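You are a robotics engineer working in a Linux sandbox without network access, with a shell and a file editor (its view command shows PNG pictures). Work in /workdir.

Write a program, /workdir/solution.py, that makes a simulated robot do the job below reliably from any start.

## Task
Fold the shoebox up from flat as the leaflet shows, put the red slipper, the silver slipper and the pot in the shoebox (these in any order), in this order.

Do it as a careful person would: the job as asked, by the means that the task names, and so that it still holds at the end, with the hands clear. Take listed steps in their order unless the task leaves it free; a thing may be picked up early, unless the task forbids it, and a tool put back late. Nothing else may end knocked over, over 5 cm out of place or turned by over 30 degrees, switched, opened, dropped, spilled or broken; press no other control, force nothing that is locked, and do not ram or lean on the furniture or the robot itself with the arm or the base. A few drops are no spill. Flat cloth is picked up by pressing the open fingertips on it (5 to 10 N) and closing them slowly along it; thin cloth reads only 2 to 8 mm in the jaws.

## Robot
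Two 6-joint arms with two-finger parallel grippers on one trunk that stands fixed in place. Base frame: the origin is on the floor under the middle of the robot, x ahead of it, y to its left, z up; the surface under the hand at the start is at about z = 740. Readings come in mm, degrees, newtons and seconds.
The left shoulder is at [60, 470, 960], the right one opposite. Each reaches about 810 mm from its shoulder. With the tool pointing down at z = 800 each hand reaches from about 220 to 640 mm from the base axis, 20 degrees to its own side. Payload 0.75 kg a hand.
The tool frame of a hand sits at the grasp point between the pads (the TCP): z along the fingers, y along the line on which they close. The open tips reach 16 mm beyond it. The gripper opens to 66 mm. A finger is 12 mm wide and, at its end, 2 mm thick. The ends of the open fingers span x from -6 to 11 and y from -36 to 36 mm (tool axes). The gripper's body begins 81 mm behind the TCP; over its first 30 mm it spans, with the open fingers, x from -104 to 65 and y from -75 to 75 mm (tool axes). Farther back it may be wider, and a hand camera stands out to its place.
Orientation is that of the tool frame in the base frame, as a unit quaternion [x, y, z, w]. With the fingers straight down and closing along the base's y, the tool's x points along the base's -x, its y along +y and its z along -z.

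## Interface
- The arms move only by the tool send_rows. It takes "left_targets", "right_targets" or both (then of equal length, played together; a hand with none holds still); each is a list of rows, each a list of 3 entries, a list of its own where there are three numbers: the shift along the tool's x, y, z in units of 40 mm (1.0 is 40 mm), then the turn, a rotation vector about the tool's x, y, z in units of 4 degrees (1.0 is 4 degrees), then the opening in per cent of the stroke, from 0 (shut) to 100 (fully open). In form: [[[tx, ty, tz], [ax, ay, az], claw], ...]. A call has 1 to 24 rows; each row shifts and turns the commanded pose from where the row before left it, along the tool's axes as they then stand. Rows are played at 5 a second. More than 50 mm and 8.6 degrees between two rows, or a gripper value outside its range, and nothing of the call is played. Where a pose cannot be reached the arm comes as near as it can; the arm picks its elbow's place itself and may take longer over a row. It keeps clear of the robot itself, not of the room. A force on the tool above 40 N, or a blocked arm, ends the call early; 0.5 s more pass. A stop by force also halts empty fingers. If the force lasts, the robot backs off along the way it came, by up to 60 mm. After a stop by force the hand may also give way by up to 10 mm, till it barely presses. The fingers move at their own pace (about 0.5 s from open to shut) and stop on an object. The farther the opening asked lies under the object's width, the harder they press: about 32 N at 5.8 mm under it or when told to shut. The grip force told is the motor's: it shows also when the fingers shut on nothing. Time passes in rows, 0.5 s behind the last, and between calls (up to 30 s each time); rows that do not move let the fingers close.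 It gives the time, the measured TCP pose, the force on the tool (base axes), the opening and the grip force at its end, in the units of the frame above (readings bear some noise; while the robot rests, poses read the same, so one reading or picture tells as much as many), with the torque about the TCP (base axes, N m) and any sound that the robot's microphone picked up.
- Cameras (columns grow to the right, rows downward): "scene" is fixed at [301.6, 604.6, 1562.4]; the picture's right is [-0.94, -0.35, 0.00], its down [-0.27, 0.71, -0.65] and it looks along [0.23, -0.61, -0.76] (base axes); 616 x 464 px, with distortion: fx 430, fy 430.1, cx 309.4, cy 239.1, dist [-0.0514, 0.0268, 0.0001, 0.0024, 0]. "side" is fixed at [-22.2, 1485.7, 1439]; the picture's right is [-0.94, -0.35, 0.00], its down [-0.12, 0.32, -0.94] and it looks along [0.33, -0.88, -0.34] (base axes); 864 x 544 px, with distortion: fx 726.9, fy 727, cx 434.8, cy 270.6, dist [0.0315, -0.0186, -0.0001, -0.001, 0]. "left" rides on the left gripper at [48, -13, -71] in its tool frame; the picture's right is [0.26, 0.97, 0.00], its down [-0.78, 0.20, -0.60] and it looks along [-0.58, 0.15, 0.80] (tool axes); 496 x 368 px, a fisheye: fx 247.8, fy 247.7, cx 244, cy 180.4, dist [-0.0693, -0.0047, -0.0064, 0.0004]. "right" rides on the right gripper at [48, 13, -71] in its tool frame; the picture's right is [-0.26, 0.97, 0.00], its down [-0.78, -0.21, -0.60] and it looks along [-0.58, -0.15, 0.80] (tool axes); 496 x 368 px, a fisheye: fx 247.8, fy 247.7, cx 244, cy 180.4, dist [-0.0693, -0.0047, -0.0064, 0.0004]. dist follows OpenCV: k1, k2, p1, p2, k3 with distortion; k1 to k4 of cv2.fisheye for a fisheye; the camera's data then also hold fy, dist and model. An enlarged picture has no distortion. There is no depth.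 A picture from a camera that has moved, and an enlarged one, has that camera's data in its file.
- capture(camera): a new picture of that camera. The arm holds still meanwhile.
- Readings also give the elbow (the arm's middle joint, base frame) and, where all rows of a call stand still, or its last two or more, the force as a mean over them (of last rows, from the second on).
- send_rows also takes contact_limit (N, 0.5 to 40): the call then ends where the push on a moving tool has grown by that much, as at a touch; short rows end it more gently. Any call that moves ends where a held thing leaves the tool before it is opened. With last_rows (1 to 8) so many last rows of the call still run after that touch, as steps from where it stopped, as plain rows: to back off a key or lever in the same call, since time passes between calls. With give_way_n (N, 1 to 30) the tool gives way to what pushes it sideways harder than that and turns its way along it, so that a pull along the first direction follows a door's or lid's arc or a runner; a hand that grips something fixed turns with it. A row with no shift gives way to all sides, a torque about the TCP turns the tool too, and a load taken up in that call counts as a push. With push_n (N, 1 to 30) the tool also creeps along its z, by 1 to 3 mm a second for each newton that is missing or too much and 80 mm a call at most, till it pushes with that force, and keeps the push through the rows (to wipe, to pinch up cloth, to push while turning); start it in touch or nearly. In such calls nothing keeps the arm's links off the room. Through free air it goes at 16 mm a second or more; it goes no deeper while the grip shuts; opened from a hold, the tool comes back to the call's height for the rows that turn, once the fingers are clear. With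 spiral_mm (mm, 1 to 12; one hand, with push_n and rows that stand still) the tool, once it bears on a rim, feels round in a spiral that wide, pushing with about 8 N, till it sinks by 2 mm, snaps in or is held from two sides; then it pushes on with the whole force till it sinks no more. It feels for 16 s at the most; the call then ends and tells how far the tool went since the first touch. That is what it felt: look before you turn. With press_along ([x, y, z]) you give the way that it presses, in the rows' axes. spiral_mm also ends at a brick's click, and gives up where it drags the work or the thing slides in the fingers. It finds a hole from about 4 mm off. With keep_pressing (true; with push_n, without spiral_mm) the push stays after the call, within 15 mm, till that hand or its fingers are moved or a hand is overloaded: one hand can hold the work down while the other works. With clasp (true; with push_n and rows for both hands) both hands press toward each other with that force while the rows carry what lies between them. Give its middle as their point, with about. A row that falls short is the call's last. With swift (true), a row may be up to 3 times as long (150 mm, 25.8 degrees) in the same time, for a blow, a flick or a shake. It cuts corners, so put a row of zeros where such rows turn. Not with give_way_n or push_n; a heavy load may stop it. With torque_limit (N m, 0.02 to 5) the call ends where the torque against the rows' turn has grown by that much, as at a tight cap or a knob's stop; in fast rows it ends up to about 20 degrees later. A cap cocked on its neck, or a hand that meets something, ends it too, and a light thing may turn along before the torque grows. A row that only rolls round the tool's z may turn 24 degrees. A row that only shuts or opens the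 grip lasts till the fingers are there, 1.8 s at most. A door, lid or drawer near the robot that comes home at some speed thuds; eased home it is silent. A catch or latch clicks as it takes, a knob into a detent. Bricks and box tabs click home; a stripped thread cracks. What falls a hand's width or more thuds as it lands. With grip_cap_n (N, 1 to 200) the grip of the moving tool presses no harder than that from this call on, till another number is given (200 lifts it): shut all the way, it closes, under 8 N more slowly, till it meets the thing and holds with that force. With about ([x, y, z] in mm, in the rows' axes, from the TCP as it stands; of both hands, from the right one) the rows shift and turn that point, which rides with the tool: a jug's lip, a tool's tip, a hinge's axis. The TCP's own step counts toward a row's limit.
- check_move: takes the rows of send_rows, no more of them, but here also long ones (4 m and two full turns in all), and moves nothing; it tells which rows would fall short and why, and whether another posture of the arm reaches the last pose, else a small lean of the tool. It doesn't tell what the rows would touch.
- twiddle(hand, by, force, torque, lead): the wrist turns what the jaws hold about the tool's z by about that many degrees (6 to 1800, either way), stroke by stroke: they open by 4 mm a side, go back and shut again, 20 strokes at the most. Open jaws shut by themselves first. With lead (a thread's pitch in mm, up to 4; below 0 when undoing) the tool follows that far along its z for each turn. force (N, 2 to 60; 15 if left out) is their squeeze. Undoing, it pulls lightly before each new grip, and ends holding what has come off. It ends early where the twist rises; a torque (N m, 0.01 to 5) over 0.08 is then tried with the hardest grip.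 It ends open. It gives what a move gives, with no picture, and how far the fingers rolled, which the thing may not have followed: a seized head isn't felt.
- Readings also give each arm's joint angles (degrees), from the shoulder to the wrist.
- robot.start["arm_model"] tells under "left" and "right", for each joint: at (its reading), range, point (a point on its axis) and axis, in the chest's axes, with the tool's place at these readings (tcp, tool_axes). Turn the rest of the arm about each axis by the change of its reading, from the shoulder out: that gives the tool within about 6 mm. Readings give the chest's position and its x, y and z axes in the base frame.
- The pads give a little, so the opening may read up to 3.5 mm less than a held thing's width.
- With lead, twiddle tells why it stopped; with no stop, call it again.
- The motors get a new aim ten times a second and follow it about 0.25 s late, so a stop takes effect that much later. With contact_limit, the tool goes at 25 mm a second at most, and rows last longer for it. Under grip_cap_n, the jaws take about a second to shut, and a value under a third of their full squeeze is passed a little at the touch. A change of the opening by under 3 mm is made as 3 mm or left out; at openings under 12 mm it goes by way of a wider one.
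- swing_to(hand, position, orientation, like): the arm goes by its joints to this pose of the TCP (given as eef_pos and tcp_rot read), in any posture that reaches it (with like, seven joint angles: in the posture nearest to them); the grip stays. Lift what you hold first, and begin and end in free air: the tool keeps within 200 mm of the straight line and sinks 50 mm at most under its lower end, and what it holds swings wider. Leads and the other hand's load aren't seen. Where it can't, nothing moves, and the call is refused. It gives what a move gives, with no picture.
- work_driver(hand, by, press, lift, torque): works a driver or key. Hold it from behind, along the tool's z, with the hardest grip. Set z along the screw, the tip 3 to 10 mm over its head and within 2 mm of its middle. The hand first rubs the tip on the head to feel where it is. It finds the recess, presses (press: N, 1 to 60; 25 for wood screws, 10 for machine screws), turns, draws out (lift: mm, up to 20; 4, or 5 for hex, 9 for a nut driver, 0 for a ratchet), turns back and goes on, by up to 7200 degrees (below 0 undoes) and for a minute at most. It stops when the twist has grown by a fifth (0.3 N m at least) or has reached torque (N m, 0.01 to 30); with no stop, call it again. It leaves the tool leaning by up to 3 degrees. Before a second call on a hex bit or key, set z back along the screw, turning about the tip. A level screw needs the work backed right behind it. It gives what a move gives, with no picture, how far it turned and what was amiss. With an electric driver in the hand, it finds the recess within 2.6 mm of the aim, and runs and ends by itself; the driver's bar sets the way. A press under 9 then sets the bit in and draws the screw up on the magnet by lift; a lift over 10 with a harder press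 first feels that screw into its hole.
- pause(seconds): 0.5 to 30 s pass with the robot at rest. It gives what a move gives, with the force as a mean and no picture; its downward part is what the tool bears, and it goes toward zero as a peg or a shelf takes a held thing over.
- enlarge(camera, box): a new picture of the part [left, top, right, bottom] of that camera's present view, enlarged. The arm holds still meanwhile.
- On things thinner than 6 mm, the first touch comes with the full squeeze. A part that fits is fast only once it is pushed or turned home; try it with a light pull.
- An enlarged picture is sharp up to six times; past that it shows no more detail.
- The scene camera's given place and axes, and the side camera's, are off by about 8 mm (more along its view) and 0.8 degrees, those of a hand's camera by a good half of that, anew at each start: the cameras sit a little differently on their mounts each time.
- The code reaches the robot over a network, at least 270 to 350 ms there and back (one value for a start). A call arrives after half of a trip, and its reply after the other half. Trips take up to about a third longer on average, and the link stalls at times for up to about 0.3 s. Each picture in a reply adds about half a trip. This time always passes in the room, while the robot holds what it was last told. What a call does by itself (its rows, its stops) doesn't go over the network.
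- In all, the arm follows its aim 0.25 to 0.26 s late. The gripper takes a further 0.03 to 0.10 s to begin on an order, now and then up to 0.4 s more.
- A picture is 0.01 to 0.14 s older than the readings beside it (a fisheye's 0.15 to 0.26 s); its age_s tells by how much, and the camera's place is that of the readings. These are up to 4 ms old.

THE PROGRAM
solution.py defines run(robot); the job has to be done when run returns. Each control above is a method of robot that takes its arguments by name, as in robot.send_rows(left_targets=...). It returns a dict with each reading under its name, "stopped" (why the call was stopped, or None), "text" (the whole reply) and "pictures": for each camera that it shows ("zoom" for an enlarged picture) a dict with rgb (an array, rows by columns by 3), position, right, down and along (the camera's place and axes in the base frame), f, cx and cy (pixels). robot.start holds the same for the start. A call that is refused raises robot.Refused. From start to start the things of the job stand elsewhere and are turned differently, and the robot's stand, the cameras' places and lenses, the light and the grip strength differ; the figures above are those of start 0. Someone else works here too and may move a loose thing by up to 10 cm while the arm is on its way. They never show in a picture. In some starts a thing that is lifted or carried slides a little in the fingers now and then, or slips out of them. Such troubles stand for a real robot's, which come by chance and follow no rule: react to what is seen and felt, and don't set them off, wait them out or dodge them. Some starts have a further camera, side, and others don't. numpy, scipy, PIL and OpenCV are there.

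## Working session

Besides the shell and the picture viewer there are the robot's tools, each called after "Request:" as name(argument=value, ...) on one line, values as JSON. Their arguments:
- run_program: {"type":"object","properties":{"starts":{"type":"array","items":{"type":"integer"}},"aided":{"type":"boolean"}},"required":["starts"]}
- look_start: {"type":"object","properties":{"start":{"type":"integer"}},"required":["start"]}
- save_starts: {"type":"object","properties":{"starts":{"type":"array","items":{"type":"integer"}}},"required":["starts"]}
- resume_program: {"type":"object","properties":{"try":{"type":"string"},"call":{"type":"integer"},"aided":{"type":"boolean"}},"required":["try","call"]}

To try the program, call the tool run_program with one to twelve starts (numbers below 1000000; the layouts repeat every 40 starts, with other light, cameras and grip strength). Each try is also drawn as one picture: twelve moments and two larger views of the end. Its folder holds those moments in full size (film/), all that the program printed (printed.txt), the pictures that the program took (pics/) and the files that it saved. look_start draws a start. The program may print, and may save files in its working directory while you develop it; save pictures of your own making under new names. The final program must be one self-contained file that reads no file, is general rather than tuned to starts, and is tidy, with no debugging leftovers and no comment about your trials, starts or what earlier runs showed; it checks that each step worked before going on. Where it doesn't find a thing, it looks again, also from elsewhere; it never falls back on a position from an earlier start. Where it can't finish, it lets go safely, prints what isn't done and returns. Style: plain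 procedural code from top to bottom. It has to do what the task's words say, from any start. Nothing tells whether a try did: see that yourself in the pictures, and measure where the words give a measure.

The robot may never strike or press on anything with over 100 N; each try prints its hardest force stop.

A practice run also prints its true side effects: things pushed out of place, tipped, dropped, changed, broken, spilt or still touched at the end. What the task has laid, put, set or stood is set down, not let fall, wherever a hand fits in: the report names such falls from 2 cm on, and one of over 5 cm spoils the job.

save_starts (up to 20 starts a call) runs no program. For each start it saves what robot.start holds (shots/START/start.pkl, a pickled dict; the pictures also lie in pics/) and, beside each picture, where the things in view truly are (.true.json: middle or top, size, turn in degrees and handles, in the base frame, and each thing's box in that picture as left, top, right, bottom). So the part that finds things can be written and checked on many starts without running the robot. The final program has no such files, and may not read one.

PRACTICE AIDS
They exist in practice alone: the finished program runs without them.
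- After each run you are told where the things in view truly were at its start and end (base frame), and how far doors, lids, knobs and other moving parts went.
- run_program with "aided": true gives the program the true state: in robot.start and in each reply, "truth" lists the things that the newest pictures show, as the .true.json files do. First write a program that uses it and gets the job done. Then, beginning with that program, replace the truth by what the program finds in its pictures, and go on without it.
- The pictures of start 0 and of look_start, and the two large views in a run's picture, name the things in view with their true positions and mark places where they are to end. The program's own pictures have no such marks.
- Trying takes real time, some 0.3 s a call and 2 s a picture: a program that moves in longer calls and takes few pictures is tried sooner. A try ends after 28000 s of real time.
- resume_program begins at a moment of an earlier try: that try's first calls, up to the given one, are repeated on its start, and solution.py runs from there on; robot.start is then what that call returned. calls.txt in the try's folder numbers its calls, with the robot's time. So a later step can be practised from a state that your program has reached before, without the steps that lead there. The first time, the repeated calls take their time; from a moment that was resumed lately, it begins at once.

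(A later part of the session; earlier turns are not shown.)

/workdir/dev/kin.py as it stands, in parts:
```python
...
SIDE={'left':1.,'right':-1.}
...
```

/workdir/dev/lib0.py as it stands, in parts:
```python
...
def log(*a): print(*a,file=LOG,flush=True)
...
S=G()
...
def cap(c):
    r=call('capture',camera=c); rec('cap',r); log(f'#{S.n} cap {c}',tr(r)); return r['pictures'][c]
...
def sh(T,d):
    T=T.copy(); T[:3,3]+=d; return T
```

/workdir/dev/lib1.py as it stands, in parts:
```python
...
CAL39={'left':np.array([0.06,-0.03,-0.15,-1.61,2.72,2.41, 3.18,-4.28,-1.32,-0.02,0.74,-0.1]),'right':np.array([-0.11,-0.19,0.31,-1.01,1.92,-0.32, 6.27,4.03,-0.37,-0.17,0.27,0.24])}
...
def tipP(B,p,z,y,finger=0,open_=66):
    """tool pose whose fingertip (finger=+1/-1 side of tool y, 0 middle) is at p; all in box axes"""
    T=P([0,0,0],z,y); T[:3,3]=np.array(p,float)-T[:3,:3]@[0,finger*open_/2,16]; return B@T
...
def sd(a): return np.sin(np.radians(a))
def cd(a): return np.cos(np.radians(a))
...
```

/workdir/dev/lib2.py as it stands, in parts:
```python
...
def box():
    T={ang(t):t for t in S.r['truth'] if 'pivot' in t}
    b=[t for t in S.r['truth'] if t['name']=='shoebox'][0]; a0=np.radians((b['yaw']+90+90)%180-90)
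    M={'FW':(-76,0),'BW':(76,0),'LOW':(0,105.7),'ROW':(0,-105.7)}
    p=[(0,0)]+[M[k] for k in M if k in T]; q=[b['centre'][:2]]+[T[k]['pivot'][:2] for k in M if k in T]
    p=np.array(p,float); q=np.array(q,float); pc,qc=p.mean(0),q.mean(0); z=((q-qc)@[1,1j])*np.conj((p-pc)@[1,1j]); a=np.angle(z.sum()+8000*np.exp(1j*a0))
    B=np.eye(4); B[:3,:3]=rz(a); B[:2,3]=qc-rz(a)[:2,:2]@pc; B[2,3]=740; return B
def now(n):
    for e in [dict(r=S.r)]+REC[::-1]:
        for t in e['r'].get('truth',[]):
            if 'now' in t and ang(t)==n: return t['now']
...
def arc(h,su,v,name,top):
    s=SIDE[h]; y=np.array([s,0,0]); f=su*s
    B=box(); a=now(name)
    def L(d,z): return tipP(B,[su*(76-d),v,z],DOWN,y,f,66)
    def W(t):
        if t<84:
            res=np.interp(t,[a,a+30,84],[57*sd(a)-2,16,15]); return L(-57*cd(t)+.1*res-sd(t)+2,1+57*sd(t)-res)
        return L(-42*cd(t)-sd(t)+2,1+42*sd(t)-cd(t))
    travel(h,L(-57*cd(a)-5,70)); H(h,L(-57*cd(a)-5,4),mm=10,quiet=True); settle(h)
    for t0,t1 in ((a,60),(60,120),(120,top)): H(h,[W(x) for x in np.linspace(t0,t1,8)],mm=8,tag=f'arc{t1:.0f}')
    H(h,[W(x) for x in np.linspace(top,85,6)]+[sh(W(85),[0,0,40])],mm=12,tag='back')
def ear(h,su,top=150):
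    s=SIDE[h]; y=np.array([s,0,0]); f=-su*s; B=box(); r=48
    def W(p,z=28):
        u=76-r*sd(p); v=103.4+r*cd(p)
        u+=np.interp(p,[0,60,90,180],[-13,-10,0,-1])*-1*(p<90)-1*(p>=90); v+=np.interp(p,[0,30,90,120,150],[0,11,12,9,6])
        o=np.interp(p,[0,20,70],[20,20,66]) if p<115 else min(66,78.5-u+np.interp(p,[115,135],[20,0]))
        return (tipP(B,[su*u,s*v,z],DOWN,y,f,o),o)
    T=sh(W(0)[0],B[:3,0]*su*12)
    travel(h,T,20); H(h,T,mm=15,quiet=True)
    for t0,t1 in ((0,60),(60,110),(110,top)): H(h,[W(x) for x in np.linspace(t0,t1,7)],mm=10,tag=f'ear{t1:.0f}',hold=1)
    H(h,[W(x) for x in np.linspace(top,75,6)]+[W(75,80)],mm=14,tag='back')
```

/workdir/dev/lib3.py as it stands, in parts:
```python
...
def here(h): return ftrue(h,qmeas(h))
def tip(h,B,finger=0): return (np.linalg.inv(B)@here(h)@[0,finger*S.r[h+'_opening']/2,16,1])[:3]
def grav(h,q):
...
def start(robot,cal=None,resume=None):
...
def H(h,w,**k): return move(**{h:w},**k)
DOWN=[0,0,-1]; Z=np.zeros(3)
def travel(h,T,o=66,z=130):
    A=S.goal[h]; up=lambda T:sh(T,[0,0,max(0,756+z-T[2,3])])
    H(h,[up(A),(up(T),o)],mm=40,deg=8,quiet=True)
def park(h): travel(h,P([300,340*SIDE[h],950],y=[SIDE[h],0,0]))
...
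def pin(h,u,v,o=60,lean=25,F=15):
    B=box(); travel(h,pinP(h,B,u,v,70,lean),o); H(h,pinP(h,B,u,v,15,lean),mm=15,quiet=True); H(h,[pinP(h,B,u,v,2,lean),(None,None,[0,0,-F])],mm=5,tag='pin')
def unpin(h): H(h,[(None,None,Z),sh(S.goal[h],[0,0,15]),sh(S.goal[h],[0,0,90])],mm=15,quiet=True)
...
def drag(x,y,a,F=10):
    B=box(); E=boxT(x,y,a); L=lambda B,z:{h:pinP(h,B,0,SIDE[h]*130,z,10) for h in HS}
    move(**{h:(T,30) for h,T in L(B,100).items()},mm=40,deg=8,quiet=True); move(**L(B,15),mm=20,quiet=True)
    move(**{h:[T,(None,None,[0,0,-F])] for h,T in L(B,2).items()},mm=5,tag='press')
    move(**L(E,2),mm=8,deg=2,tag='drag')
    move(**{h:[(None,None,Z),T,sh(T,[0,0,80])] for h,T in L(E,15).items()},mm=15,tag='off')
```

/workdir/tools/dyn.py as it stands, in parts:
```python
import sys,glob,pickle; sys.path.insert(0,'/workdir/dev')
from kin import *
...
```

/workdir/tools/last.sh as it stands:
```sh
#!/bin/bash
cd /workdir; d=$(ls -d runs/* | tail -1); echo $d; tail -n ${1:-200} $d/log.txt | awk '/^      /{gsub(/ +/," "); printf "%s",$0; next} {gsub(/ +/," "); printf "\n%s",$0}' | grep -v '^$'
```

Request:
run_program(starts=[39], aided=true)

```text
start 39: the program ran to its end; ended at 179 s after 85 calls; force stops 0; side effects: none; picture: runs/023_start39/film.png
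truly, at the start (base frame, mm): shoebox middle [411.0, -17.0, 741.0], turned -91.0 degrees; red slipper middle [403.0, 336.0, 758.0], turned -56.0 degrees; shoebox inside top [415.0, -17.0, 742.0], turned -91.0 degrees; silver slipper middle [327.0, -298.0, 758.0], turned 14.0 degrees; pot middle [534.0, -286.0, 759.0], turned -86.0 degrees; shoebox left front ear middle [311.0, 123.0, 741.0], turned to 0.0 degrees (shut 90.0, open 0.0); shoebox right front ear middle [305.0, -152.0, 741.0], turned to 0.0 degrees (shut 90.0, open 0.0); shoebox right outer wall middle [408.0, -152.0, 741.0], turned to 0.0 degrees (shut 90.0, open 0.0); shoebox right wall top middle [407.0, -182.0, 741.0], turned to 0.0 degrees (shut 90.0, open 0.0); shoebox front wall middle [307.0, -15.0, 741.0], turned to 0.0 degrees (shut 90.0, open 0.0); shoebox right inner wall middle [407.0, -213.0, 741.0], turned to 0.0 degrees (shut 90.0, open 0.0); shoebox left outer wall middle [414.0, 117.0, 741.0], turned to 0.0 degrees (shut 90.0, open 0.0); shoebox left wall top middle [415.0, 148.0, 741.0], turned to 0.0 degrees (shut 90.0, open 0.0); shoebox left inner wall middle [416.0, 178.0, 741.0], turned to 0.0 degrees (shut 90.0, open 0.0); shoebox right back ear middle [511.0, -157.0, 741.0], turned to 0.0 degrees (shut 90.0, open 0.0); shoebox left back ear middle [517.0, 118.0, 741.0], turned to 0.0 degrees (shut 90.0, open 0.0)
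truly, at the end (base frame, mm): shoebox middle [628.0, -56.0, 741.0], turned -90.0 degrees; red slipper middle [403.0, 336.0, 758.0], turned -56.0 degrees; shoebox inside top [632.0, -56.0, 742.0], turned -90.0 degrees; silver slipper middle [327.0, -298.0, 758.0], turned 14.0 degrees; pot middle [539.0, -299.0, 759.0], turned -102.0 degrees; shoebox left front ear middle [526.0, 83.0, 741.0], turned to 0.3 degrees (shut 90.0, open 0.0); shoebox front wall middle [524.0, -55.0, 741.0], turned to -0.0 degrees (shut 90.0, open 0.0); shoebox left outer wall middle [629.0, 79.0, 741.0], turned to -0.0 degrees (shut 90.0, open 0.0); shoebox left wall top middle [630.0, 109.0, 741.0], turned to -0.0 degrees (shut 90.0, open 0.0); shoebox left inner wall middle [630.0, 140.0, 741.0], turned to 0.0 degrees (shut 90.0, open 0.0); shoebox right front ear middle [524.0, -193.0, 741.0], turned to 0.2 degrees (shut 90.0, open 0.0); shoebox left back ear middle [732.0, 81.0, 741.0], turned to 0.1 degrees (shut 90.0, open 0.0); shoebox right outer wall middle [627.0, -190.0, 741.0], turned to -0.0 degrees (shut 90.0, open 0.0); shoebox back wall middle [733.0, -57.0, 741.0], turned to -0.1 degrees (shut 90.0, open 0.0); shoebox right wall top middle [627.0, -221.0, 741.0], turned to 0.1 degrees (shut 90.0, open 0.0); shoebox right inner wall middle [626.0, -252.0, 741.0], turned to 0.1 degrees (shut 90.0, open 0.0)
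truly, parts that move: shoebox left front ear turns from 90 (shut) to 0 (open) degrees: 0 at the start, 0 to 0.3 on the way, 0.3 at the end; shoebox right front ear turns from 90 (shut) to 0 (open) degrees: 0 at the start, 0 to 0.2 on the way, 0.2 at the end; shoebox right outer wall turns from 90 (shut) to 0 (open) degrees: 0 at the start, 0 to 0 on the way, -0 at the end; shoebox right wall top turns from 90 (shut) to 0 (open) degrees: 0 at the start, 0 to 0.1 on the way, 0.1 at the end; shoebox front wall turns from 90 (shut) to 0 (open) degrees: 0 at the start, 0 to 0.2 on the way, -0 at the end; shoebox right inner wall turns from 90 (shut) to 0 (open) degrees: 0 at the start, 0 to 0.1 on the way, 0.1 at the end; shoebox left outer wall turns from 90 (shut) to 0 (open) degrees: 0 at the start, 0 to 0.3 on the way, -0 at the end; shoebox left wall top turns from 90 (shut) to 0 (open) degrees: 0 at the start, 0 to 0 on the way, -0 at the end
```

```bash
cd /workdir; tools/last.sh
```

```text
runs/023_start39
#5 pin R[0 2 5] F[-5 -4 18] o20 [412, -16] -91/0 
=== tilt 5 cap 3 sp 0.5 lean 0
#9 down L[-1 1 -0] F[ 1 -3 10] o66 [412, -15] -91/0  [-140.2 -0.1] 66 A -0.0 ; [-133.1 0. ] 66 A -0.0 ; [-133.2 0.1] 63 A -0.0 ; [-120.5 7.2] 49 A 0.2 ; [-106.3 13.5] 19 A 0.2 ;
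=== tilt 8 cap 4 sp 0.5 lean 0
#18 down L[ 0 1 -0] F[ 1 -3 13] o66 [418, -13] -94/0  [-138.8 0. ] 66 A 0.2 ; [-133.3 0.1] 66 A -0.0 ; [-133.3 0.3] 63 A -0.0 ; [-120.3 7.1] 50 A -0.0 ; [-105.9 15.1] 23 A -0.0 ;
=== tilt 5 cap 3 sp 0.5 lean 15
#27 down L[-1 3 1] F[-3 6 10] o66 [423, -12] -96/0  [-140.3 2.3] 66 A -0.0 ; [-133.7 2.5] 66 A -0.0 ; [-133.4 2.4] 63 A 0.0 ; [-113.8 10.5] 35 A -0.0 ; [-96. 17.1] 0 A -0.0 ;
=== tilt 5 cap 4 sp 1 lean 15
#36 down L[1 2 1] F[-4 6 10] o66 [429, -10] -100/0  [-138.5 2.3] 66 A -0.0 ; [-133.9 2.3] 66 A -0.0 ; [-133.8 2.4] 63 A 0.0 ; [-123.3 8.5] 57 A -0.0 ; [-108.9 16.3] 30 A -0.0 ;
=== tilt 5 cap 3 sp 0.5 lean 25
#45 down L[-0 0 2] F[-7 8 10] o66 [434, -9] -103/0  [-139. 3.8] 66 A -0.0 ; [-134.3 4.1] 66 A -0.0 ; [-134.2 3.7] 63 A -0.0 ; [-118.1 12.7] 44 A -0.0 ; [-103.3 17.5] 11 A -0.0 ;
=== sweep cap 3 N 6 lean 0
#56 down L[-2 2 -0] F[ 1 -0 12] o66 [438, -6] -107/0  [-140.5 0. ] 66 A 0.0 ; [-134.2 -0.1] 66 A -0.0 ; [-126.3 1.5] 16 A -0.0 ; [-128.2 1.7] 0 A -0.0 ;
=== sweep cap 4 N 10 lean 0
#64 down L[-2 1 -1] F[-1 2 12] o66 [508, -50] -95/0  [-139.7 -1. ] 66 A 0.0 ; [-133.6 -0.9] 66 A -0.0 ;
FAR left 595 [-117.2 0.8] 25 A 0.0 ;
FAR left 618 [-103.3 10.3] 0 A 0.0 ;
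FAR left 618
FAR left 619
=== sweep cap 3 N 6 lean 15
FAR left 598
#72 down L[-4 4 0] F[-7 8 13] o66 [528, -45] -91/0  [-141.9 1.2] 66 A 0.0 ; [-133.6 1.3] 66 A -0.0 ; [-134.2 2.6] 20 A 0.0 ; [-129.3 3. ] 0 A -0.0 ;
=== sweep cap 4 N 10 lean 15
#80 down L[-3 4 -0] F[-12 14 13] o66 [595, -57] -90/0  [-140.8 0.6] 66 A 0.0 ;
FAR left 594 [-133.7 0.6] 66 A -0.0 ;
FAR left 621 [-104.4 28.7] 0 A -0.0 ;
FAR left 644 [-133.9 40.9] 0 A -0.0 ;
FAR left 644
FAR left 644
```

```bash
cd /workdir; for r in 012 013 014 015; do echo "== $r"; grep -E "^===|^      |^#[0-9]+ (t[0-9]+|cap|close|load|touch)" runs/${r}_start39/log.txt | awk '/^===/{printf "\n%s\n",$0; next} /^#/{printf " |%s",$2; next} {gsub(/ +/," "); printf "%s",$0}' | cut -c1-620; echo; done | head -50
```

```text
== 012

=== cycle 0 BW 0.0
 |touch [ 71.3 -85.5 1.4] [137.2 -85.4 -0. ] 0.1 |close [ 71.7 -85. 1.6] [133.3 -84.9 0.3] 7.2 |t18 [ 73.2 -85.8 2.1] [111.1 -86.3 14.5] 0.5 |t36 [ 78.2 -90.3 3.2] [ 84.9 -90.5 8. ] 0.1 |t54 [ 75.3 -89. 13.4] [ 75.6 -89. 13.7] 0.1 |cap [ 63. -88. 3.6] [100.8 -89.1 56.7] 0.2
=== cycle 1 BW 0.1
 |touch [ 68.5 -85.8 1.8] [134.3 -87. -0.1] 0.1 |close [ 70.1 -85.9 1.4] [132.6 -87. -0.2] 3.3 |t18 [ 73.8 -86.2 2.8] [111.2 -87.7 15.2] 0.2 |t36 [ 84.8 -89.7 9.5] [ 85.6 -89.7 10. ] 0.0 |t54 [ 78.7 -91.6 14.8] [ 79.2 -91.6 15.5] 0.0 [ 63.5 -89. 4.2] [101.4 -90.7 57.2] 0.1
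=== cycle 2 BW 0.2
 |touch [ 73.4 -85.4 26.5] [139.1 -85.4 25.9] 0.1 |close [ 90.3 -86. 12.5] [120.3 -86. 12.4] 0.1 |t18 [ 95.2 -88.7 1.5] [ 95.2 -88.7 1.5] 21.2 |t36 [ 95. -88.4 2.3] [ 95. -88.4 2.3] 20.5 |t54 [ 94.7 -89.1 8.7] [ 94.7 -89.1 8.7] 21.9 [ 87.6 -89.3 9.3] [109.6 -90.5 40.3] 0.0
=== cycle 3 BW 0.0
 |touch [ 67.8 -85.1 1.4] [133.7 -86. 1.9] 0.2 |close [ 72. -85.9 1.5] [ 72. -85.9 1.5] 2.8 |t11 [ 73.6 -93.2 6.6] [ 73.6 -93.2 6.6] 0.0 |t21 [ 73.5 -92.6 6.3] [ 73.5 -92.6 6.3] 0.0 |t32 [ 75.5 -92.8 6. ] [ 75.5 -92.8 6. ] 0.0 [ 75.4 -93.8 15.9] [ 81.9 -94.3 20.5] 0.1 |cap
=== cycle 0 FW 0.1
 |touch [-72.3 -87. 1.6] [-137.3 -86.2 0.9] 0.0 |close [-72.7 -86.7 1.8] [-132.6 -86.3 0.9] 3.7 |t18 [-73.5 -88. 3. ] [-106.6 -89.2 14.7] 0.2 |t36 [-82.9 -91.2 8.3] [-82.9 -91.2 8.3] 3.1 |t54 [-85. -96.8 22.5] [-85. -96.8 22.5] 2.9 |cap [-60.5 -90.6 24.6] [-104.5 -95.5 73.4] 0.1
=== cycle 1 FW 1.0
 |touch [-73.9 -90. 1.5] [-138.9 -89.3 1.5] 0.2 |close [-73.7 -89. 1.6] [-132. -88.7 1.4] 4.9 |t18 [-74.5 -89. 2.5] [-109.9 -89.6 15.1] 0.0 |t36 [-83.7 -92.1 7.7] [-83.7 -92.1 7.7] 5.5 |t54 [-79.3 -93.6 19.8] [-79.3 -93.6 19.8] 5.5 [-56.8 -90.1 14.6] [-99.4 -93.8 64.7] 0.1
=== cycle 2 FW 0.2
 |touch [-69. -81.6 4.9] [-134.7 -81.7 0.3] 0.4 |close [-71.7 -80.6 5. ] [-135.1 -81.4 0.6] 2.1 |t18 [-76.1 -82. 3.1] [-104.7 -82.2 14.1] 0.0 |t36 [-82.4 -85.3 17.4] [-82.4 -85.3 17.4] 21.2 |t54 [-74.7 -87. 28.6] [-74.7 -87. 28.6] 21.5 [-54.9 -84.7 15.2] [-92.7 -89. 69. ] 0.1
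=== cycle 3 FW 0.0
 |touch [-70.1 -88.1 2.1] [-136. -88.5 0.4] 0.1 |close [-71.7 -87.3 1.4] [-135. -88.5 -0.1] 5.2 |t18 [-75.6 -86.3 3.4] [-108.3 -87.6 14.8] 0.0 |t36 [-86.9 -88.3 18.6] [-86.9 -88.3 18.6] 8.4 |t54 [-78.5 -93.1 28.3] [-78.5 -93.1 28.3] 9.1 [-62.8 -93.7 16.7] [-99.7 -98.5 71.1] 0.1 |cap |cap

== 013

=== cap 6 dep -2 bias -1.3
 |touch [-71.6 1.1] [-137.5 -0.3] 65.9 0.1 A 0.0 |close [-72.9 1.4] [-137.3 -0.1] 64.4 4.0 A 0.0 |t0 [-72.9 1.2] [-133.7 0.7] 60.8 3.7 A 0.1 |t2 [-72.5 1.3] [-120.4 1.7] 47.9 2.1 A 0.1 |t3 [-74.3 1.5] [-104.3 2.5] 30.0 1.9 A 0.1
=== cap 12 dep -2 bias -1.3
 |touch [-73.2 1.2] [-138.6 -0.3] 65.4 0.1 A 0.2 |close [-81.2 1.1] [-133.4 -0.2] 52.2 9.7 A 0.3 |t0 [-82.1 1.4] [-134.3 0.7] 52.2 10.0 A 1.1 |t2 [-81.8 1.3] [-134. 2.3] 52.2 9.5 A 2.9 |t3 [-81.8 1.6] [-133.9 3.7] 52.2 10.9 A 4.2 |t6 [-82.1 1.6] [-134.1 6.6] 52.2 10.9 A 7.3 |t10 [-81.6 1.7] [-124.9 8.9] 43.9 0.1 A 0.0

== 014

=== cap 6 dep -5 bias -1.3
 |touch [-70.3 1.3] [-136.2 -0.1] 65.9 0.4 A 0.0 |close [-75.5 1.4] [-133.8 -0.1] 58.3 0.9 A 0.0 |cap [-76.1 1.5] [-133.3 0. ] 57.2 4.8 A 0.1 |t2 [-77.5 1.4] [-134.5 2.7] 57.0 4.1 A 2.9 |t5 [-77.1 1.4] [-133.8 5.5] 56.8 3.7 A 5.7 |t10 [-77.2 1.1] [-133.3 10.4] 56.8 3.7 A 10.8 |t16 [-77.7 1.9] [-125. 14.7] 49.0 0.1 A 0.1 [-75.3 1.8] [-138.5 19.1] 65.5 0.0 A 0.2 [-79.3 55.9] [-145.1 55.9] 65.9 0.1 A 0.2
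=== cap 9 dep -7 bias -1.3
 |touch [-70.4 1.2] [-136. -0.2] 65.7 0.0 A 0.2 |close [-73.9 1.2] [-133.9 -0.2] 60.0 3.9 A 0.0 |cap [-82.2 1.5] [-133.8 -0. ] 51.7 4.1 A 0.1 |t2 [-83.5 1.2] [-132.7 2.4] 49.2 0.1 A 0.1 [-83.4 1.7] [-148.7 3.3] 65.4 0.0 A 0.0 [-83.8 56.8] [-149.3 56.9] 65.5 0.1 A 0.0
=== cap 4 dep -4 bias -1.3
 |touch [-72. 1.1] [-137.2 -0.3] 65.2 0.1 A 0.0 |close [-75. 1.5] [-133.2 -0.1] 58.3 0.6 A 0.0 |cap [-78.5 1.3] [-133.2 -0.1] 54.7 5.4 A 0.0 |t2 [-78.8 1.4] [-133.5 2.9] 54.7 5.1 A 3.1 |t5 [-78.1 1.5] [-132.7 5.6] 54.7 5.1 A 5.8 |t10 [-79.4 1.1] [-128.4 9.1] 49.6 0.1 A 0.0 [-77.9 1.1] [-142. 12.2] 65.0 0.1 A 0.2 [-78.7 57.3] [-144.6 57.1] 65.9 0.1 A 0.2
=== cap 7 dep -6 bias -1.3
 |touch [-69.6 1.5] [-135.5 -0. ] 65.9 0.2 A 0.2 |close [-74. 1.4] [-134. -0.1] 60.0 5.1 A 0.4 |cap [-73.9 0.9] [-133.8 -0.5] 59.9 4.8 A 0.3 |t2 [-73.7 1.3] [-133.6 2.8] 59.9 4.2 A 3.3 |t5 [-73.8 1.1] [-133.3 5.7] 59.7 4.7 A 6.4 |t10 [-74.1 1.2] [-132.7 11.1] 59.5 7.8 A 11.9 |t16 [-74.7 1.4] [-131.3 17.1] 58.7 4.8 A 18.2 |t22 [-75.3 1.8] [-122.2 20.4] 50.5 0.0 A 3.8 [-74.5 1.4] [-133.7 25.3] 63.8 0.0 A 3.9 [-73.3 58.9] [-138.8 58.9] 65.5 0.0 A 3.9

== 015

=== cap 11 dep -12 bias -0.8
 |touch [-71.3 1.1] [-136.7 0.1] 65.4 0.1 A 0.0 |close [-70.7 1.2] [-133.2 0.1] 62.5 10.6 A 0.0 |load [-71.8 1.2] [-134.1 2. ] 62.3 10.4 A 1.5 |cap [-70.3 0.9] [-132.6 1.8] 62.3 10.6 A 1.5 |t8 [-72.2 1.1] [-121.3 6.7] 49.4 0.0 A 1.0 [-71.6 1.6] [-137. 10.] 65.9 0.0 A 0.9 [-74.6 67.5] [-140.5 67.3] 65.9 0.1 A 0.9
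=== cap 11 dep -12 bias -0.8
 |touch [-68.6 1.4] [-134.1 0.1] 65.5 0.1 A 0.9 |close [-70.1 1.1] [-133. -0.1] 62.9 11.2 A 1.0 |load [-70.2 1.3] [-133.1 1.9] 62.9 11.7 A 2.9 |cap [-70.7 0.8] [-133.4 1.5] 62.7 10.7 A 2.9 |t8 [-70.6 1. ] [-132.7 8.5] 62.5 10.7 A 9.9 |t16 [-70.8 1.4] [-130.8 17.4] 62.1 9.3 A 19.0 |t24 [-77. 2.1] [-128.7 24.6] 56.4 9.1 A 26.5 |t32 [-79.3 2.1] [-125.7 30.5] 54.5 9.8 A 33.5 |t42 [-78.7 2.7] [-119.3 38.7] 54.3 9.9 A 43.7 [-77.6 3.2] [-126.1 47. ] 65.4 0.1 A 16.8 [-75.3 67.7] [-141.2 67.7] 65.9 0.0 A 16.8
=== cap 11 dep -12 bias -0.8
 |touch [-70.3 1.3] [-135.6 0.3] 65.4 0.1 A 16.8 |close [-77.6 1.4] [-130.2 0.2] 52.6 8.6 A 17.1 |load [-76.2 1.1] [-128.6 1.9] 52.4 10.5 A 19.5 |t8 [-77.1 1.1] [-128.9 7.6] 52.2 10.0 A 25.9 |t16 [-76.8 1.2] [-127.1 14.6] 52.1 8.9 A 33.9 |t24 [-77.9 1.6] [-124.7 21.7] 50.9 9.8 A 42.1 |t32 [-77.8 1.9] [-120.8 28.3] 50.5 9.6 A 50.5 |t42 [-77.9 2.5] [-115.4 35.8] 50.2 10.1 A 60.8 [-77.9 2.7] [-126.3 46.1] 65.0 0.1 A 27.7 [-77.8 67.2] [-143.7 67.2] 65.9 0.1 A 27.7
```

```bash
cd /workdir; cat > solution.py <<'E'
import sys,time; sys.path.insert(0,'/workdir/dev')
from lib3 import *
def frame(h,su,lean,tilt):
    s=SIDE[h]; R=Rot.from_rotvec([0,np.radians(tilt)*su,0])
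    return R.apply([0,-s*sd(lean),-cd(lean)]),R.apply([s,0,0])
def lift(h,su,v,name,lean=0,tilt=5,cap_=3,roll=0):
    log('=== tilt',tilt,'cap',cap_,'roll',roll,'lean',lean)
    s=SIDE[h]; f=su*s; B=box(); n=B[:3,0]*su; z0=9*sd(lean)
    def L(d,z,t=tilt): return tipP(B,[su*d,v,z+z0+2.2*sd(t)],*frame(h,su,lean,t),f,66)
    def rep(): p=tip(h,box(),f); log(f"      {abs(p[0])-76:.1f} z{p[2]:.1f} o{S.r[h+'_opening']:.0f} A{now(name):.1f};"); return S.r[h+'_opening']>25
    H(h,(L(138,30),66),quiet=True,grip_cap_n=200); H(h,[L(138,8)],mm=12,quiet=True); H(h,L(138,0),mm=3,quiet=True); rep()
    H(h,[(L(131,0),None,-n*4),(L(133,0),None,Z)],mm=2,quiet=True); rep()
    H(h,(None,0),hold=4,grip_cap_n=cap_,quiet=True); rep()
    if roll:
        for t in (12,20,28): H(h,L(133,-1,t),deg=2,quiet=True); rep()
        t=28
    else: t=tilt
    H(h,L(133,.3,t),mm=.1,ramp=8,quiet=True); rep()
    for z in (1.5,3,6,11):
        H(h,L(133,z,t),mm=z/6,quiet=True)
        if not rep() or now(name)<z-3: break
    H(h,(None,66,Z),hold=2,quiet=True,grip_cap_n=200); H(h,L(138,30),tag='end')
def run(robot):
    start(robot,CAL39)
    pin('right',90,10,lean=35,o=4,F=18)
    B=box(); travel('left',tipP(B,[-105,40,40],DOWN,[1,0,0]))
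    for lean,tilt,c,roll in ((0,3,2,0),(0,3,3,0),(0,3,5,0),(0,8,2,0),(0,8,3,0),(0,3,3,1),(0,3,5,1),(12,3,3,0)):
        lift('left',-1,35,'FW',tilt=tilt,cap_=c,roll=roll,lean=lean)
E
```

```text
(no output)
```

Request:
run_program(starts=[39], aided=true)

```text
start 39: the program ran to its end; ended at 201 s after 86 calls; force stops 0; side effects: shoebox back is still touched; picture: runs/024_start39/film.png
truly, at the start (base frame, mm): shoebox middle [411.0, -17.0, 741.0], turned -91.0 degrees; red slipper middle [403.0, 336.0, 758.0], turned -56.0 degrees; shoebox inside top [415.0, -17.0, 742.0], turned -91.0 degrees; silver slipper middle [327.0, -298.0, 758.0], turned 14.0 degrees; pot middle [534.0, -286.0, 759.0], turned -86.0 degrees; shoebox left front ear middle [311.0, 123.0, 741.0], turned to 0.0 degrees (shut 90.0, open 0.0); shoebox right front ear middle [305.0, -152.0, 741.0], turned to 0.0 degrees (shut 90.0, open 0.0); shoebox right outer wall middle [408.0, -152.0, 741.0], turned to 0.0 degrees (shut 90.0, open 0.0); shoebox right wall top middle [407.0, -182.0, 741.0], turned to 0.0 degrees (shut 90.0, open 0.0); shoebox front wall middle [307.0, -15.0, 741.0], turned to 0.0 degrees (shut 90.0, open 0.0); shoebox right inner wall middle [407.0, -213.0, 741.0], turned to 0.0 degrees (shut 90.0, open 0.0); shoebox left outer wall middle [414.0, 117.0, 741.0], turned to 0.0 degrees (shut 90.0, open 0.0); shoebox left wall top middle [415.0, 148.0, 741.0], turned to 0.0 degrees (shut 90.0, open 0.0); shoebox left inner wall middle [416.0, 178.0, 741.0], turned to 0.0 degrees (shut 90.0, open 0.0); shoebox right back ear middle [511.0, -157.0, 741.0], turned to 0.0 degrees (shut 90.0, open 0.0); shoebox left back ear middle [517.0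, 118.0, 741.0], turned to 0.0 degrees (shut 90.0, open 0.0)
truly, at the end (base frame, mm): shoebox middle [414.0, -15.0, 741.0], turned -92.0 degrees; red slipper middle [403.0, 336.0, 758.0], turned -56.0 degrees; shoebox inside top [418.0, -16.0, 742.0], turned -92.0 degrees; silver slipper middle [327.0, -298.0, 758.0], turned 14.0 degrees; pot middle [534.0, -286.0, 759.0], turned -86.0 degrees; shoebox back wall middle [518.0, -19.0, 741.0], turned to 0.0 degrees (shut 90.0, open 0.0); shoebox front wall middle [309.0, -11.0, 741.0], turned to -0.1 degrees (shut 90.0, open 0.0); shoebox left front ear middle [316.0, 126.0, 741.0], turned to 0.0 degrees (shut 90.0, open 0.0); shoebox left back ear middle [522.0, 118.0, 741.0], turned to 0.1 degrees (shut 90.0, open 0.0); shoebox right back ear middle [511.0, -157.0, 741.0], turned to 0.1 degrees (shut 90.0, open 0.0); shoebox left outer wall middle [419.0, 119.0, 741.0], turned to 0.1 degrees (shut 90.0, open 0.0); shoebox right outer wall middle [409.0, -150.0, 741.0], turned to 0.0 degrees (shut 90.0, open 0.0); shoebox left wall top middle [420.0, 150.0, 741.0], turned to -0.0 degrees (shut 90.0, open 0.0); shoebox right front ear middle [306.0, -149.0, 741.0], turned to -0.0 degrees (shut 90.0, open 0.0); shoebox right wall top middle [407.0, -181.0, 741.0], turned to -0.0 degrees (shut 90.0, open 0.0); shoebox left inner wall middle [421.0, 180.0, 741.0], turned to -0.0 degrees (shut 90.0, open 0.0)
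truly, parts that move: shoebox left front ear turns from 90 (shut) to 0 (open) degrees: 0 at the start, 0 to 0 on the way, 0 at the end; shoebox right front ear turns from 90 (shut) to 0 (open) degrees: 0 at the start, 0 to 0 on the way, -0 at the end; shoebox right outer wall turns from 90 (shut) to 0 (open) degrees: 0 at the start, 0 to 0 on the way, 0 at the end; shoebox right wall top turns from 90 (shut) to 0 (open) degrees: 0 at the start, 0 to 0 on the way, -0 at the end; shoebox front wall turns from 90 (shut) to 0 (open) degrees: 0 at the start, -0.2 to 0 on the way, -0.1 at the end; shoebox right inner wall turns from 90 (shut) to 0 (open) degrees: 0 at the start, 0 to 0 on the way, -0 at the end; shoebox left outer wall turns from 90 (shut) to 0 (open) degrees: 0 at the start, 0 to 0.1 on the way, 0.1 at the end; shoebox left wall top turns from 90 (shut) to 0 (open) degrees: 0 at the start, 0 to 0 on the way, -0 at the end
```

```bash
cd /workdir; tools/last.sh
```

```text
runs/024_start39
#5 pin R[1 1 4] F[-1 -1 19] o5 [412, -16] -91/0 
=== tilt 3 cap 2 roll 0 lean 0 63.7 z-0.4 o66 A-0.0; 57.4 z0.4 o66 A-0.1; 57.4 z1.3 o57 A-0.1; 57.1 z1.5 o51 A-0.1; 45.6 z3.0 o40 A-0.1; 32.6 z4.0 o16 A-0.1;
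#16 end L[ 0 -2 -0] F[ 6 -9 -4] o66 [412, -16] -91/0 
=== tilt 3 cap 3 roll 0 lean 0 63.4 z-0.2 o66 A-0.1; 57.3 z0.4 o66 A-0.1; 37.4 z2.8 o26 A-0.2; 25.1 z4.5 o0 A-0.2; 24.9 z4.9 o0 A-0.2;
#25 end L[-0 -1 1] F[ 6 -9 -4] o66 [412, -16] -91/0 
=== tilt 3 cap 5 roll 0 lean 0 61.9 z-0.2 o66 A-0.2; 57.5 z0.2 o66 A-0.2; 56.8 z1.1 o38 A-0.2; 57.0 z2.2 o36 A-0.2; 56.9 z2.7 o36 A-0.1; 56.9 z3.4 o36 A-0.1;
#35 end L[ 0 -1 1] F[ 5 -8 -4] o66 [413, -16] -92/0 
=== tilt 8 cap 2 roll 0 lean 0 62.3 z0.3 o66 A-0.1; 57.2 z0.5 o66 A-0.1; 35.6 z5.1 o20 A-0.1; 26.1 z7.6 o0 A-0.1; 25.8 z8.2 o0 A-0.1;
#44 end L[-1 -2 1] F[ 5 -10 -4] o66 [413, -16] -92/0 
=== tilt 8 cap 3 roll 0 lean 0 64.0 z0.1 o66 A-0.1; 57.3 z1.2 o66 A-0.1; 26.0 z6.8 o0 A-0.2; 25.1 z8.2 o0 A-0.2; 24.8 z8.9 o0 A-0.2;
#53 end L[ 1 -2 1] F[ 4 -8 -4] o66 [413, -16] -92/0 
=== tilt 3 cap 3 roll 1 lean 0 60.7 z0.0 o66 A-0.2; 57.4 z0.5 o66 A-0.2; 57.0 z1.1 o51 A-0.2; 57.0 z0.9 o51 A-0.2; 56.7 z1.7 o51 A-0.2; 44.4 z7.4 o37 A-0.2; 27.5 z18.3 o0 A-0.2; 27.7 z19.7 o0 A-0.2;
#65 end L[-0 -0 0] F[-6 9 2] o66 [413, -16] -92/0 
=== tilt 3 cap 5 roll 1 lean 0 61.6 z0.0 o66 A-0.2; 57.1 z0.2 o66 A-0.2; 56.8 z1.9 o42 A-0.2; 56.8 z1.1 o42 A-0.2; 56.4 z2.1 o42 A-0.2; 56.5 z3.9 o41 A-0.1; 29.1 z17.3 o0 A-0.1; 28.8 z18.5 o0 A-0.1;
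#77 end L[ 0 -0 -0] F[-5 10 1] o66 [414, -16] -92/0 
=== tilt 3 cap 3 roll 0 lean 12 63.5 z1.8 o66 A-0.1; 57.3 z2.2 o66 A-0.1; 57.6 z3.0 o52 A-0.1; 42.1 z5.0 o35 A-0.1; 24.3 z6.5 o0 A-0.1;
#86 end L[ 1 -1 1] F[ 5 -7 -4] o66 [414, -15] -92/0 
```

```bash
cd /workdir; cat > solution.py <<'E'
import sys,time; sys.path.insert(0,'/workdir/dev')
from lib3 import *
def frame(h,su,lean,tilt):
    s=SIDE[h]; R=Rot.from_rotvec([0,np.radians(tilt)*su,0])
    return R.apply([0,-s*sd(lean),-cd(lean)]),R.apply([s,0,0])
def lift(h,su,v,name,mode,tilt=5,cap_=3,N=6):
    log('===',mode,'tilt',tilt,'cap',cap_,'N',N)
    s=SIDE[h]; f=su*s; B=box(); n=B[:3,0]*su; F=np.array([0,0,-N])
    def L(d,z,t=tilt,dv=0): return tipP(B,[su*d,v+dv,z],*frame(h,su,0,t),f,66)
    def rep(): p=tip(h,box(),f); log(f"      {abs(p[0])-76:.1f} z{p[2]:.1f} o{S.r[h+'_opening']:.0f} A{now(name):.1f};"); return S.r[h+'_opening']>25
    H(h,(L(136,30),66),quiet=True,grip_cap_n=200); H(h,[L(136,8)],mm=12,quiet=True); H(h,[L(136,0),(None,None,F)],mm=3,quiet=True); rep()
    t=tilt; z0=0
    if mode=='saw':
        H(h,(L(131,0),None,F-n*10),mm=2,quiet=True); rep()
        for dv in (20,-10): H(h,L(131,0,dv=dv),mm=3,quiet=True); rep()
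    else:
        if mode=='two': H(h,[(L(132,0),None,F-n*8),(L(133,0),None,F)],mm=2,quiet=True); rep()
        H(h,(None,0),hold=4,grip_cap_n=cap_,quiet=True); rep()
        d=133
        if mode=='one':
            d=136; t=tilt-4; z0=4.5; H(h,L(d,z0,t),deg=1,quiet=True); rep()
        H(h,(L(d,z0,t),None,Z),quiet=True); rep()
        H(h,L(d,z0+.3,t),mm=.1,ramp=8,quiet=True); rep()
        for z in (2,5,11,22):
            H(h,L(d,z0+z,t),mm=z/6,quiet=True)
            if not rep(): break
    H(h,(None,66,Z),hold=2,quiet=True,grip_cap_n=200); H(h,L(138,35),tag='end')
def run(robot):
    start(robot,CAL39)
    pin('right',40,-25,lean=35,o=4,F=18)
    B=box(); travel('left',tipP(B,[-105,40,40],DOWN,[1,0,0]))
    for mode,tilt,c,N in (('saw',3,0,10),('saw',6,0,18),('two',3,2,8),('two',3,3,8),('two',6,2,8),('one',1.4,4,10),('one',1.4,6,14),('two',3,2,8)):
        lift('left',-1,45,'FW',mode,tilt=tilt,cap_=c,N=N)
        if now('FW')>3: break
E
```

```text
(no output)
```

Request:
run_program(starts=[39], aided=true)

```text
start 39: the program ran to its end; ended at 170 s after 80 calls; force stops 0; side effects: shoebox is still touched; picture: runs/025_start39/film.png
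truly, at the start (base frame, mm): shoebox middle [411.0, -17.0, 741.0], turned -91.0 degrees; red slipper middle [403.0, 336.0, 758.0], turned -56.0 degrees; shoebox inside top [415.0, -17.0, 742.0], turned -91.0 degrees; silver slipper middle [327.0, -298.0, 758.0], turned 14.0 degrees; pot middle [534.0, -286.0, 759.0], turned -86.0 degrees; shoebox left front ear middle [311.0, 123.0, 741.0], turned to 0.0 degrees (shut 90.0, open 0.0); shoebox right front ear middle [305.0, -152.0, 741.0], turned to 0.0 degrees (shut 90.0, open 0.0); shoebox right outer wall middle [408.0, -152.0, 741.0], turned to 0.0 degrees (shut 90.0, open 0.0); shoebox right wall top middle [407.0, -182.0, 741.0], turned to 0.0 degrees (shut 90.0, open 0.0); shoebox front wall middle [307.0, -15.0, 741.0], turned to 0.0 degrees (shut 90.0, open 0.0); shoebox right inner wall middle [407.0, -213.0, 741.0], turned to 0.0 degrees (shut 90.0, open 0.0); shoebox left outer wall middle [414.0, 117.0, 741.0], turned to 0.0 degrees (shut 90.0, open 0.0); shoebox left wall top middle [415.0, 148.0, 741.0], turned to 0.0 degrees (shut 90.0, open 0.0); shoebox left inner wall middle [416.0, 178.0, 741.0], turned to 0.0 degrees (shut 90.0, open 0.0); shoebox right back ear middle [511.0, -157.0, 741.0], turned to 0.0 degrees (shut 90.0, open 0.0); shoebox left back ear middle [517.0, 118.0, 741.0], turned to 0.0 degrees (shut 90.0, open 0.0)
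truly, at the end (base frame, mm): shoebox middle [418.0, -18.0, 741.0], turned -95.0 degrees; red slipper middle [403.0, 336.0, 758.0], turned -56.0 degrees; shoebox inside top [422.0, -18.0, 742.0], turned -95.0 degrees; silver slipper middle [327.0, -298.0, 758.0], turned 14.0 degrees; pot middle [534.0, -286.0, 759.0], turned -86.0 degrees; shoebox front wall middle [314.0, -9.0, 744.0], turned to 5.9 degrees (shut 90.0, open 0.0); shoebox back wall middle [522.0, -27.0, 741.0], turned to 0.1 degrees (shut 90.0, open 0.0); shoebox left front ear middle [327.0, 128.0, 744.0], turned to 0.1 degrees (shut 90.0, open 0.0); shoebox right outer wall middle [406.0, -152.0, 741.0], turned to 0.4 degrees (shut 90.0, open 0.0); shoebox right back ear middle [509.0, -164.0, 741.0], turned to 0.0 degrees (shut 90.0, open 0.0); shoebox right wall top middle [404.0, -183.0, 741.0], turned to -0.0 degrees (shut 90.0, open 0.0); shoebox left outer wall middle [429.0, 116.0, 741.0], turned to 0.2 degrees (shut 90.0, open 0.0); shoebox left wall top middle [431.0, 147.0, 741.0], turned to -0.1 degrees (shut 90.0, open 0.0); shoebox right inner wall middle [401.0, -213.0, 742.0], turned to -0.0 degrees (shut 90.0, open 0.0); shoebox right front ear middle [304.0, -147.0, 744.0], turned to -0.0 degrees (shut 90.0, open 0.0); shoebox left back ear middle [532.0, 111.0, 741.0], turned to 0.2 degrees (shut 90.0, open 0.0)
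truly, parts that move: shoebox left front ear turns from 90 (shut) to 0 (open) degrees: 0 at the start, 0 to 0.2 on the way, 0.1 at the end; shoebox right front ear turns from 90 (shut) to 0 (open) degrees: 0 at the start, 0 to 0 on the way, -0 at the end; shoebox right outer wall turns from 90 (shut) to 0 (open) degrees: 0 at the start, 0 to 0.4 on the way, 0.4 at the end; shoebox right wall top turns from 90 (shut) to 0 (open) degrees: 0 at the start, 0 to 0 on the way, -0 at the end; shoebox front wall turns from 90 (shut) to 0 (open) degrees: 0 at the start, 0 to 24.2 on the way, 5.9 at the end; shoebox right inner wall turns from 90 (shut) to 0 (open) degrees: 0 at the start, 0 to 0 on the way, -0 at the end; shoebox left outer wall turns from 90 (shut) to 0 (open) degrees: 0 at the start, 0 to 0.3 on the way, 0.2 at the end; shoebox left wall top turns from 90 (shut) to 0 (open) degrees: 0 at the start, -0.1 to 0 on the way, -0.1 at the end
```

```bash
cd /workdir; tools/last.sh
```

```text
runs/025_start39
#5 pin R[2 3 5] F[ 1 2 17] o5 [411, -17] -91/0 
=== saw tilt 3 cap 0 N 10 60.7 z-0.2 o66 A-0.0; 59.4 z-0.0 o66 A-0.0; 57.4 z-0.0 o66 A-0.0; 57.0 z-0.1 o66 A-0.0;
#14 end L[-1 -2 1] F[ 4 -10 -3] o66 [415, -17] -93/0 
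=== saw tilt 6 cap 0 N 18 60.6 z-0.2 o65 A-0.0; 60.3 z-0.4 o66 A-0.0; 57.3 z0.2 o66 A-0.0; 56.8 z-0.2 o66 A-0.0;
#22 end L[ 1 -1 0] F[ 5 -9 -4] o66 [417, -17] -95/0 
=== two tilt 3 cap 2 N 8 59.3 z-0.1 o66 A-0.0; 58.1 z0.0 o66 A-0.0; 57.3 z-0.2 o52 A-0.0; 57.4 z0.0 o53 A0.1; 57.3 z2.9 o53 A1.8; 57.2 z3.5 o53 A1.8; 40.4 z7.3 o30 A1.2; 25.2 z13.6 o0 A1.2;
#34 end L[ 1 -0 2] F[ 4 -7 -4] o66 [417, -17] -95/0 FW=1 
=== two tilt 3 cap 3 N 8 59.1 z-0.1 o66 A1.2; 57.7 z-0.1 o66 A1.2; 57.3 z-0.1 o52 A1.1; 57.3 z-0.0 o52 A1.1; 57.1 z0.7 o52 A1.6; 57.1 z1.1 o52 A2.1; 57.3 z2.1 o52 A3.3; 56.5 z8.6 o46 A9.7; 41.8 z25.9 o33 A0.0;
#47 end L[ 0 -1 2] F[ 5 -9 -3] o66 [417, -17] -95/0 
=== two tilt 6 cap 2 N 8 61.4 z0.1 o65 A0.0; 57.7 z-0.1 o65 A0.0; 57.0 z-0.0 o51 A-0.0; 57.0 z0.2 o51 A0.0; 44.4 z4.8 o40 A1.1; 28.0 z8.0 o7 A1.1;
#57 end L[ 2 -1 4] F[ 6 -9 -3] o66 [417, -17] -95/0 FW=1 
=== one tilt 1.4 cap 4 N 10 59.4 z-0.1 o66 A1.1; 57.4 z-0.0 o62 A1.2; 57.6 z4.1 o62 A5.4; 45.1 z5.7 o38 A2.0; 26.1 z5.5 o0 A2.0; 25.9 z7.3 o0 A2.0;
#67 end L[ 2 -1 4] F[ 6 -10 -2] o66 [417, -17] -95/0 FW=2 
=== one tilt 1.4 cap 6 N 14 58.1 z-0.2 o66 A1.8; 57.6 z-0.3 o62 A1.8; 57.6 z3.7 o62 A5.8; 57.4 z4.4 o57 A5.9; 57.2 z5.1 o51 A6.2; 57.2 z5.4 o49 A6.4; 56.9 z6.7 o42 A7.7; 55.8 z10.6 o40 A11.9; 52.3 z22.4 o35 A24.2;
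#80 end L[ 2 -1 2] F[ 6 -10 -4] o66 [418, -18] -95/0 FW=6 
```

```bash
cd /workdir; cat > dev/fold.py <<'E'
from lib3 import *
U=np.array([1.,0,0]); V=np.array([0,1.,0]); W=np.array([0,0,1.])
def hand(B,h,n,p,o=66,tilt=0,lean=0,finger=1):
    """closing along n (outward, box axes); tilt: outer finger lower; lean: top toward the own shoulder; p: place of the outer (1) or inner (-1) tip"""
    side=V*SIDE[h] if abs(n[0])>.5 else -U
    z=-(W*cd(lean)+side*sd(lean)); y=n*cd(tilt)+z*sd(tilt); z=z*cd(tilt)-n*sd(tilt)
    f=1 if np.cross(y,z)@side>0 else -1
    return tipP(B,p,z,y*f,finger*f,o)
def outer(h,B,n):
    a,b=tip(h,B,1),tip(h,B,-1); return (a,b) if a@n>b@n else (b,a)
def lift(h,n,edge,off,name,span=57,tilt=4,lean=0):
    B=box(); N=B[:3,:3]@n; F=np.array([0,0,-6.]); z0=9*sd(lean)
    def L(d,z): return hand(B,h,n,n*d+off+W*(z+z0),66,tilt,lean)
    def rep(): p=outer(h,box(),n)[0]; log(f"      {p@n-edge:.1f} z{p[2]:.1f} o{S.r[h+'_opening']:.0f} A"+'/'.join(f'{now(k):.1f}' for k in name)+';'); return p[2]
    def engage(c):
        H(h,[(L(edge+7,6),66,Z)],mm=12,quiet=True,grip_cap_n=200); H(h,[L(edge+6,0),(None,None,F),(L(edge-2,0),None,F-N*8),(L(edge-1,0),None,F)],mm=2.5,quiet=True)
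        H(h,(None,0),hold=4,grip_cap_n=c,quiet=True); return rep()
    held=lambda:S.r[h+'_opening']>18 and outer(h,B,n)[0]@n>edge-12
    travel(h,L(edge+7,40),z=90)
    for k in range(4):
        z=engage(2); H(h,(None,None,Z),quiet=True); H(h,L(edge-1,.3),mm=.1,ramp=8,quiet=True)
        for zz in (1.5,3,4.5,6):
            if rep()>z+2.8 or not held(): break
            H(h,L(edge-1,zz),mm=.5,quiet=True)
        H(h,(None,66),hold=2,grip_cap_n=200,quiet=True); rep(); log('#')
        engage(5); H(h,(None,None,Z),quiet=True); H(h,L(edge-1,.3),mm=.1,ramp=8,quiet=True); rep()
        H(h,[L(edge-1-z*z/span/2-z*.15,z) for z in (2,4,7,10,14,18,22)],mm=2,quiet=True); rep()
        if S.r[h+'_opening']>18: return True
        H(h,(None,66),hold=2,grip_cap_n=200,tag='lost'); H(h,L(edge+8,25),quiet=True)
    return False
def wall(h,su,name,v=45,top=150):
    s=SIDE[h]; n=U*su; off=V*s*v
    if not lift(h,n,133.2,off,[name]): return False
    B=box(); o=max(20,S.r[h+'_opening']-2)
    def L(t):
        if t<84: z=np.interp(t,[30,45,60,84],[25,31,35,41]); d=57*cd(t)-.1*(57*sd(t)-z)
        else: z=1+42*sd(t)-cd(t); d=42*cd(t)+sd(t)
        lean=np.interp(t,[30,80],[0,20]); oo=np.interp(t,[30,90,120],[o,o,8])
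        return (hand(B,h,n,n*(76+d-2)+off+W*(z+9*sd(lean)),oo,0,lean),oo)
    for t0,t1 in ((35,60),(60,90),(90,130),(130,top)): H(h,[L(x) for x in np.linspace(t0,t1,7)],mm=8,tag=f'arc{t1:.0f}',grip_cap_n=200)
    H(h,(None,None,[0,0,-10]),tag='press')
    H(h,[(None,None,Z)]+[L(x) for x in np.linspace(top,85,6)]+[sh(L(85)[0],B[:3,:3]@n*12),sh(L(85)[0],B[:3,:3]@n*12+[0,0,50])],mm=12,tag='back')
    return True
def ear(h,su,top=157):
    s=SIDE[h]; n=U*su; B=box(); r=40
    def L(p,z=34):
        u=76-r*sd(p)+np.interp(p,[0,60,90,150],[10,7,0,-1]); v=103.4+r*cd(p)+np.interp(p,[0,30,90,120,157],[0,8,10,8,4])
        o=np.interp(p,[0,20,70],[20,20,60]) if p<115 else min(60,78.5-u+np.interp(p,[115,135],[18,0]))
        return (hand(B,h,n,[su*u,s*v,z],o,finger=-1),o)
    T=sh(L(0)[0],B[:3,0]*su*18)
    travel(h,T,20,z=80); H(h,T,mm=15,quiet=True)
    for t0,t1 in ((0,60),(60,110),(110,135),(135,top)): H(h,[L(x) for x in np.linspace(t0,t1,6)],mm=10,tag=f'ear{t1:.0f}',hold=1)
    H(h,[L(x) for x in np.linspace(top,75,6)]+[L(75,80)],mm=14,tag='back')
E
cat > solution.py <<'E'
import sys,time; sys.path.insert(0,'/workdir/dev')
from fold import *
def run(robot):
    start(robot,CAL39)
    drag(385,45,0)
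    pin('right',45,-25,lean=35,o=4,F=18)
    wall('left',-1,'FW')
    unpin('right'); park('left')
    pin('right',-35,-25,lean=35,o=4,F=18)
    wall('left',1,'BW')
    ear('left',-1); ear('left',1)
    cap('scene'); cap('left')
E
```

```text
(no output)
```

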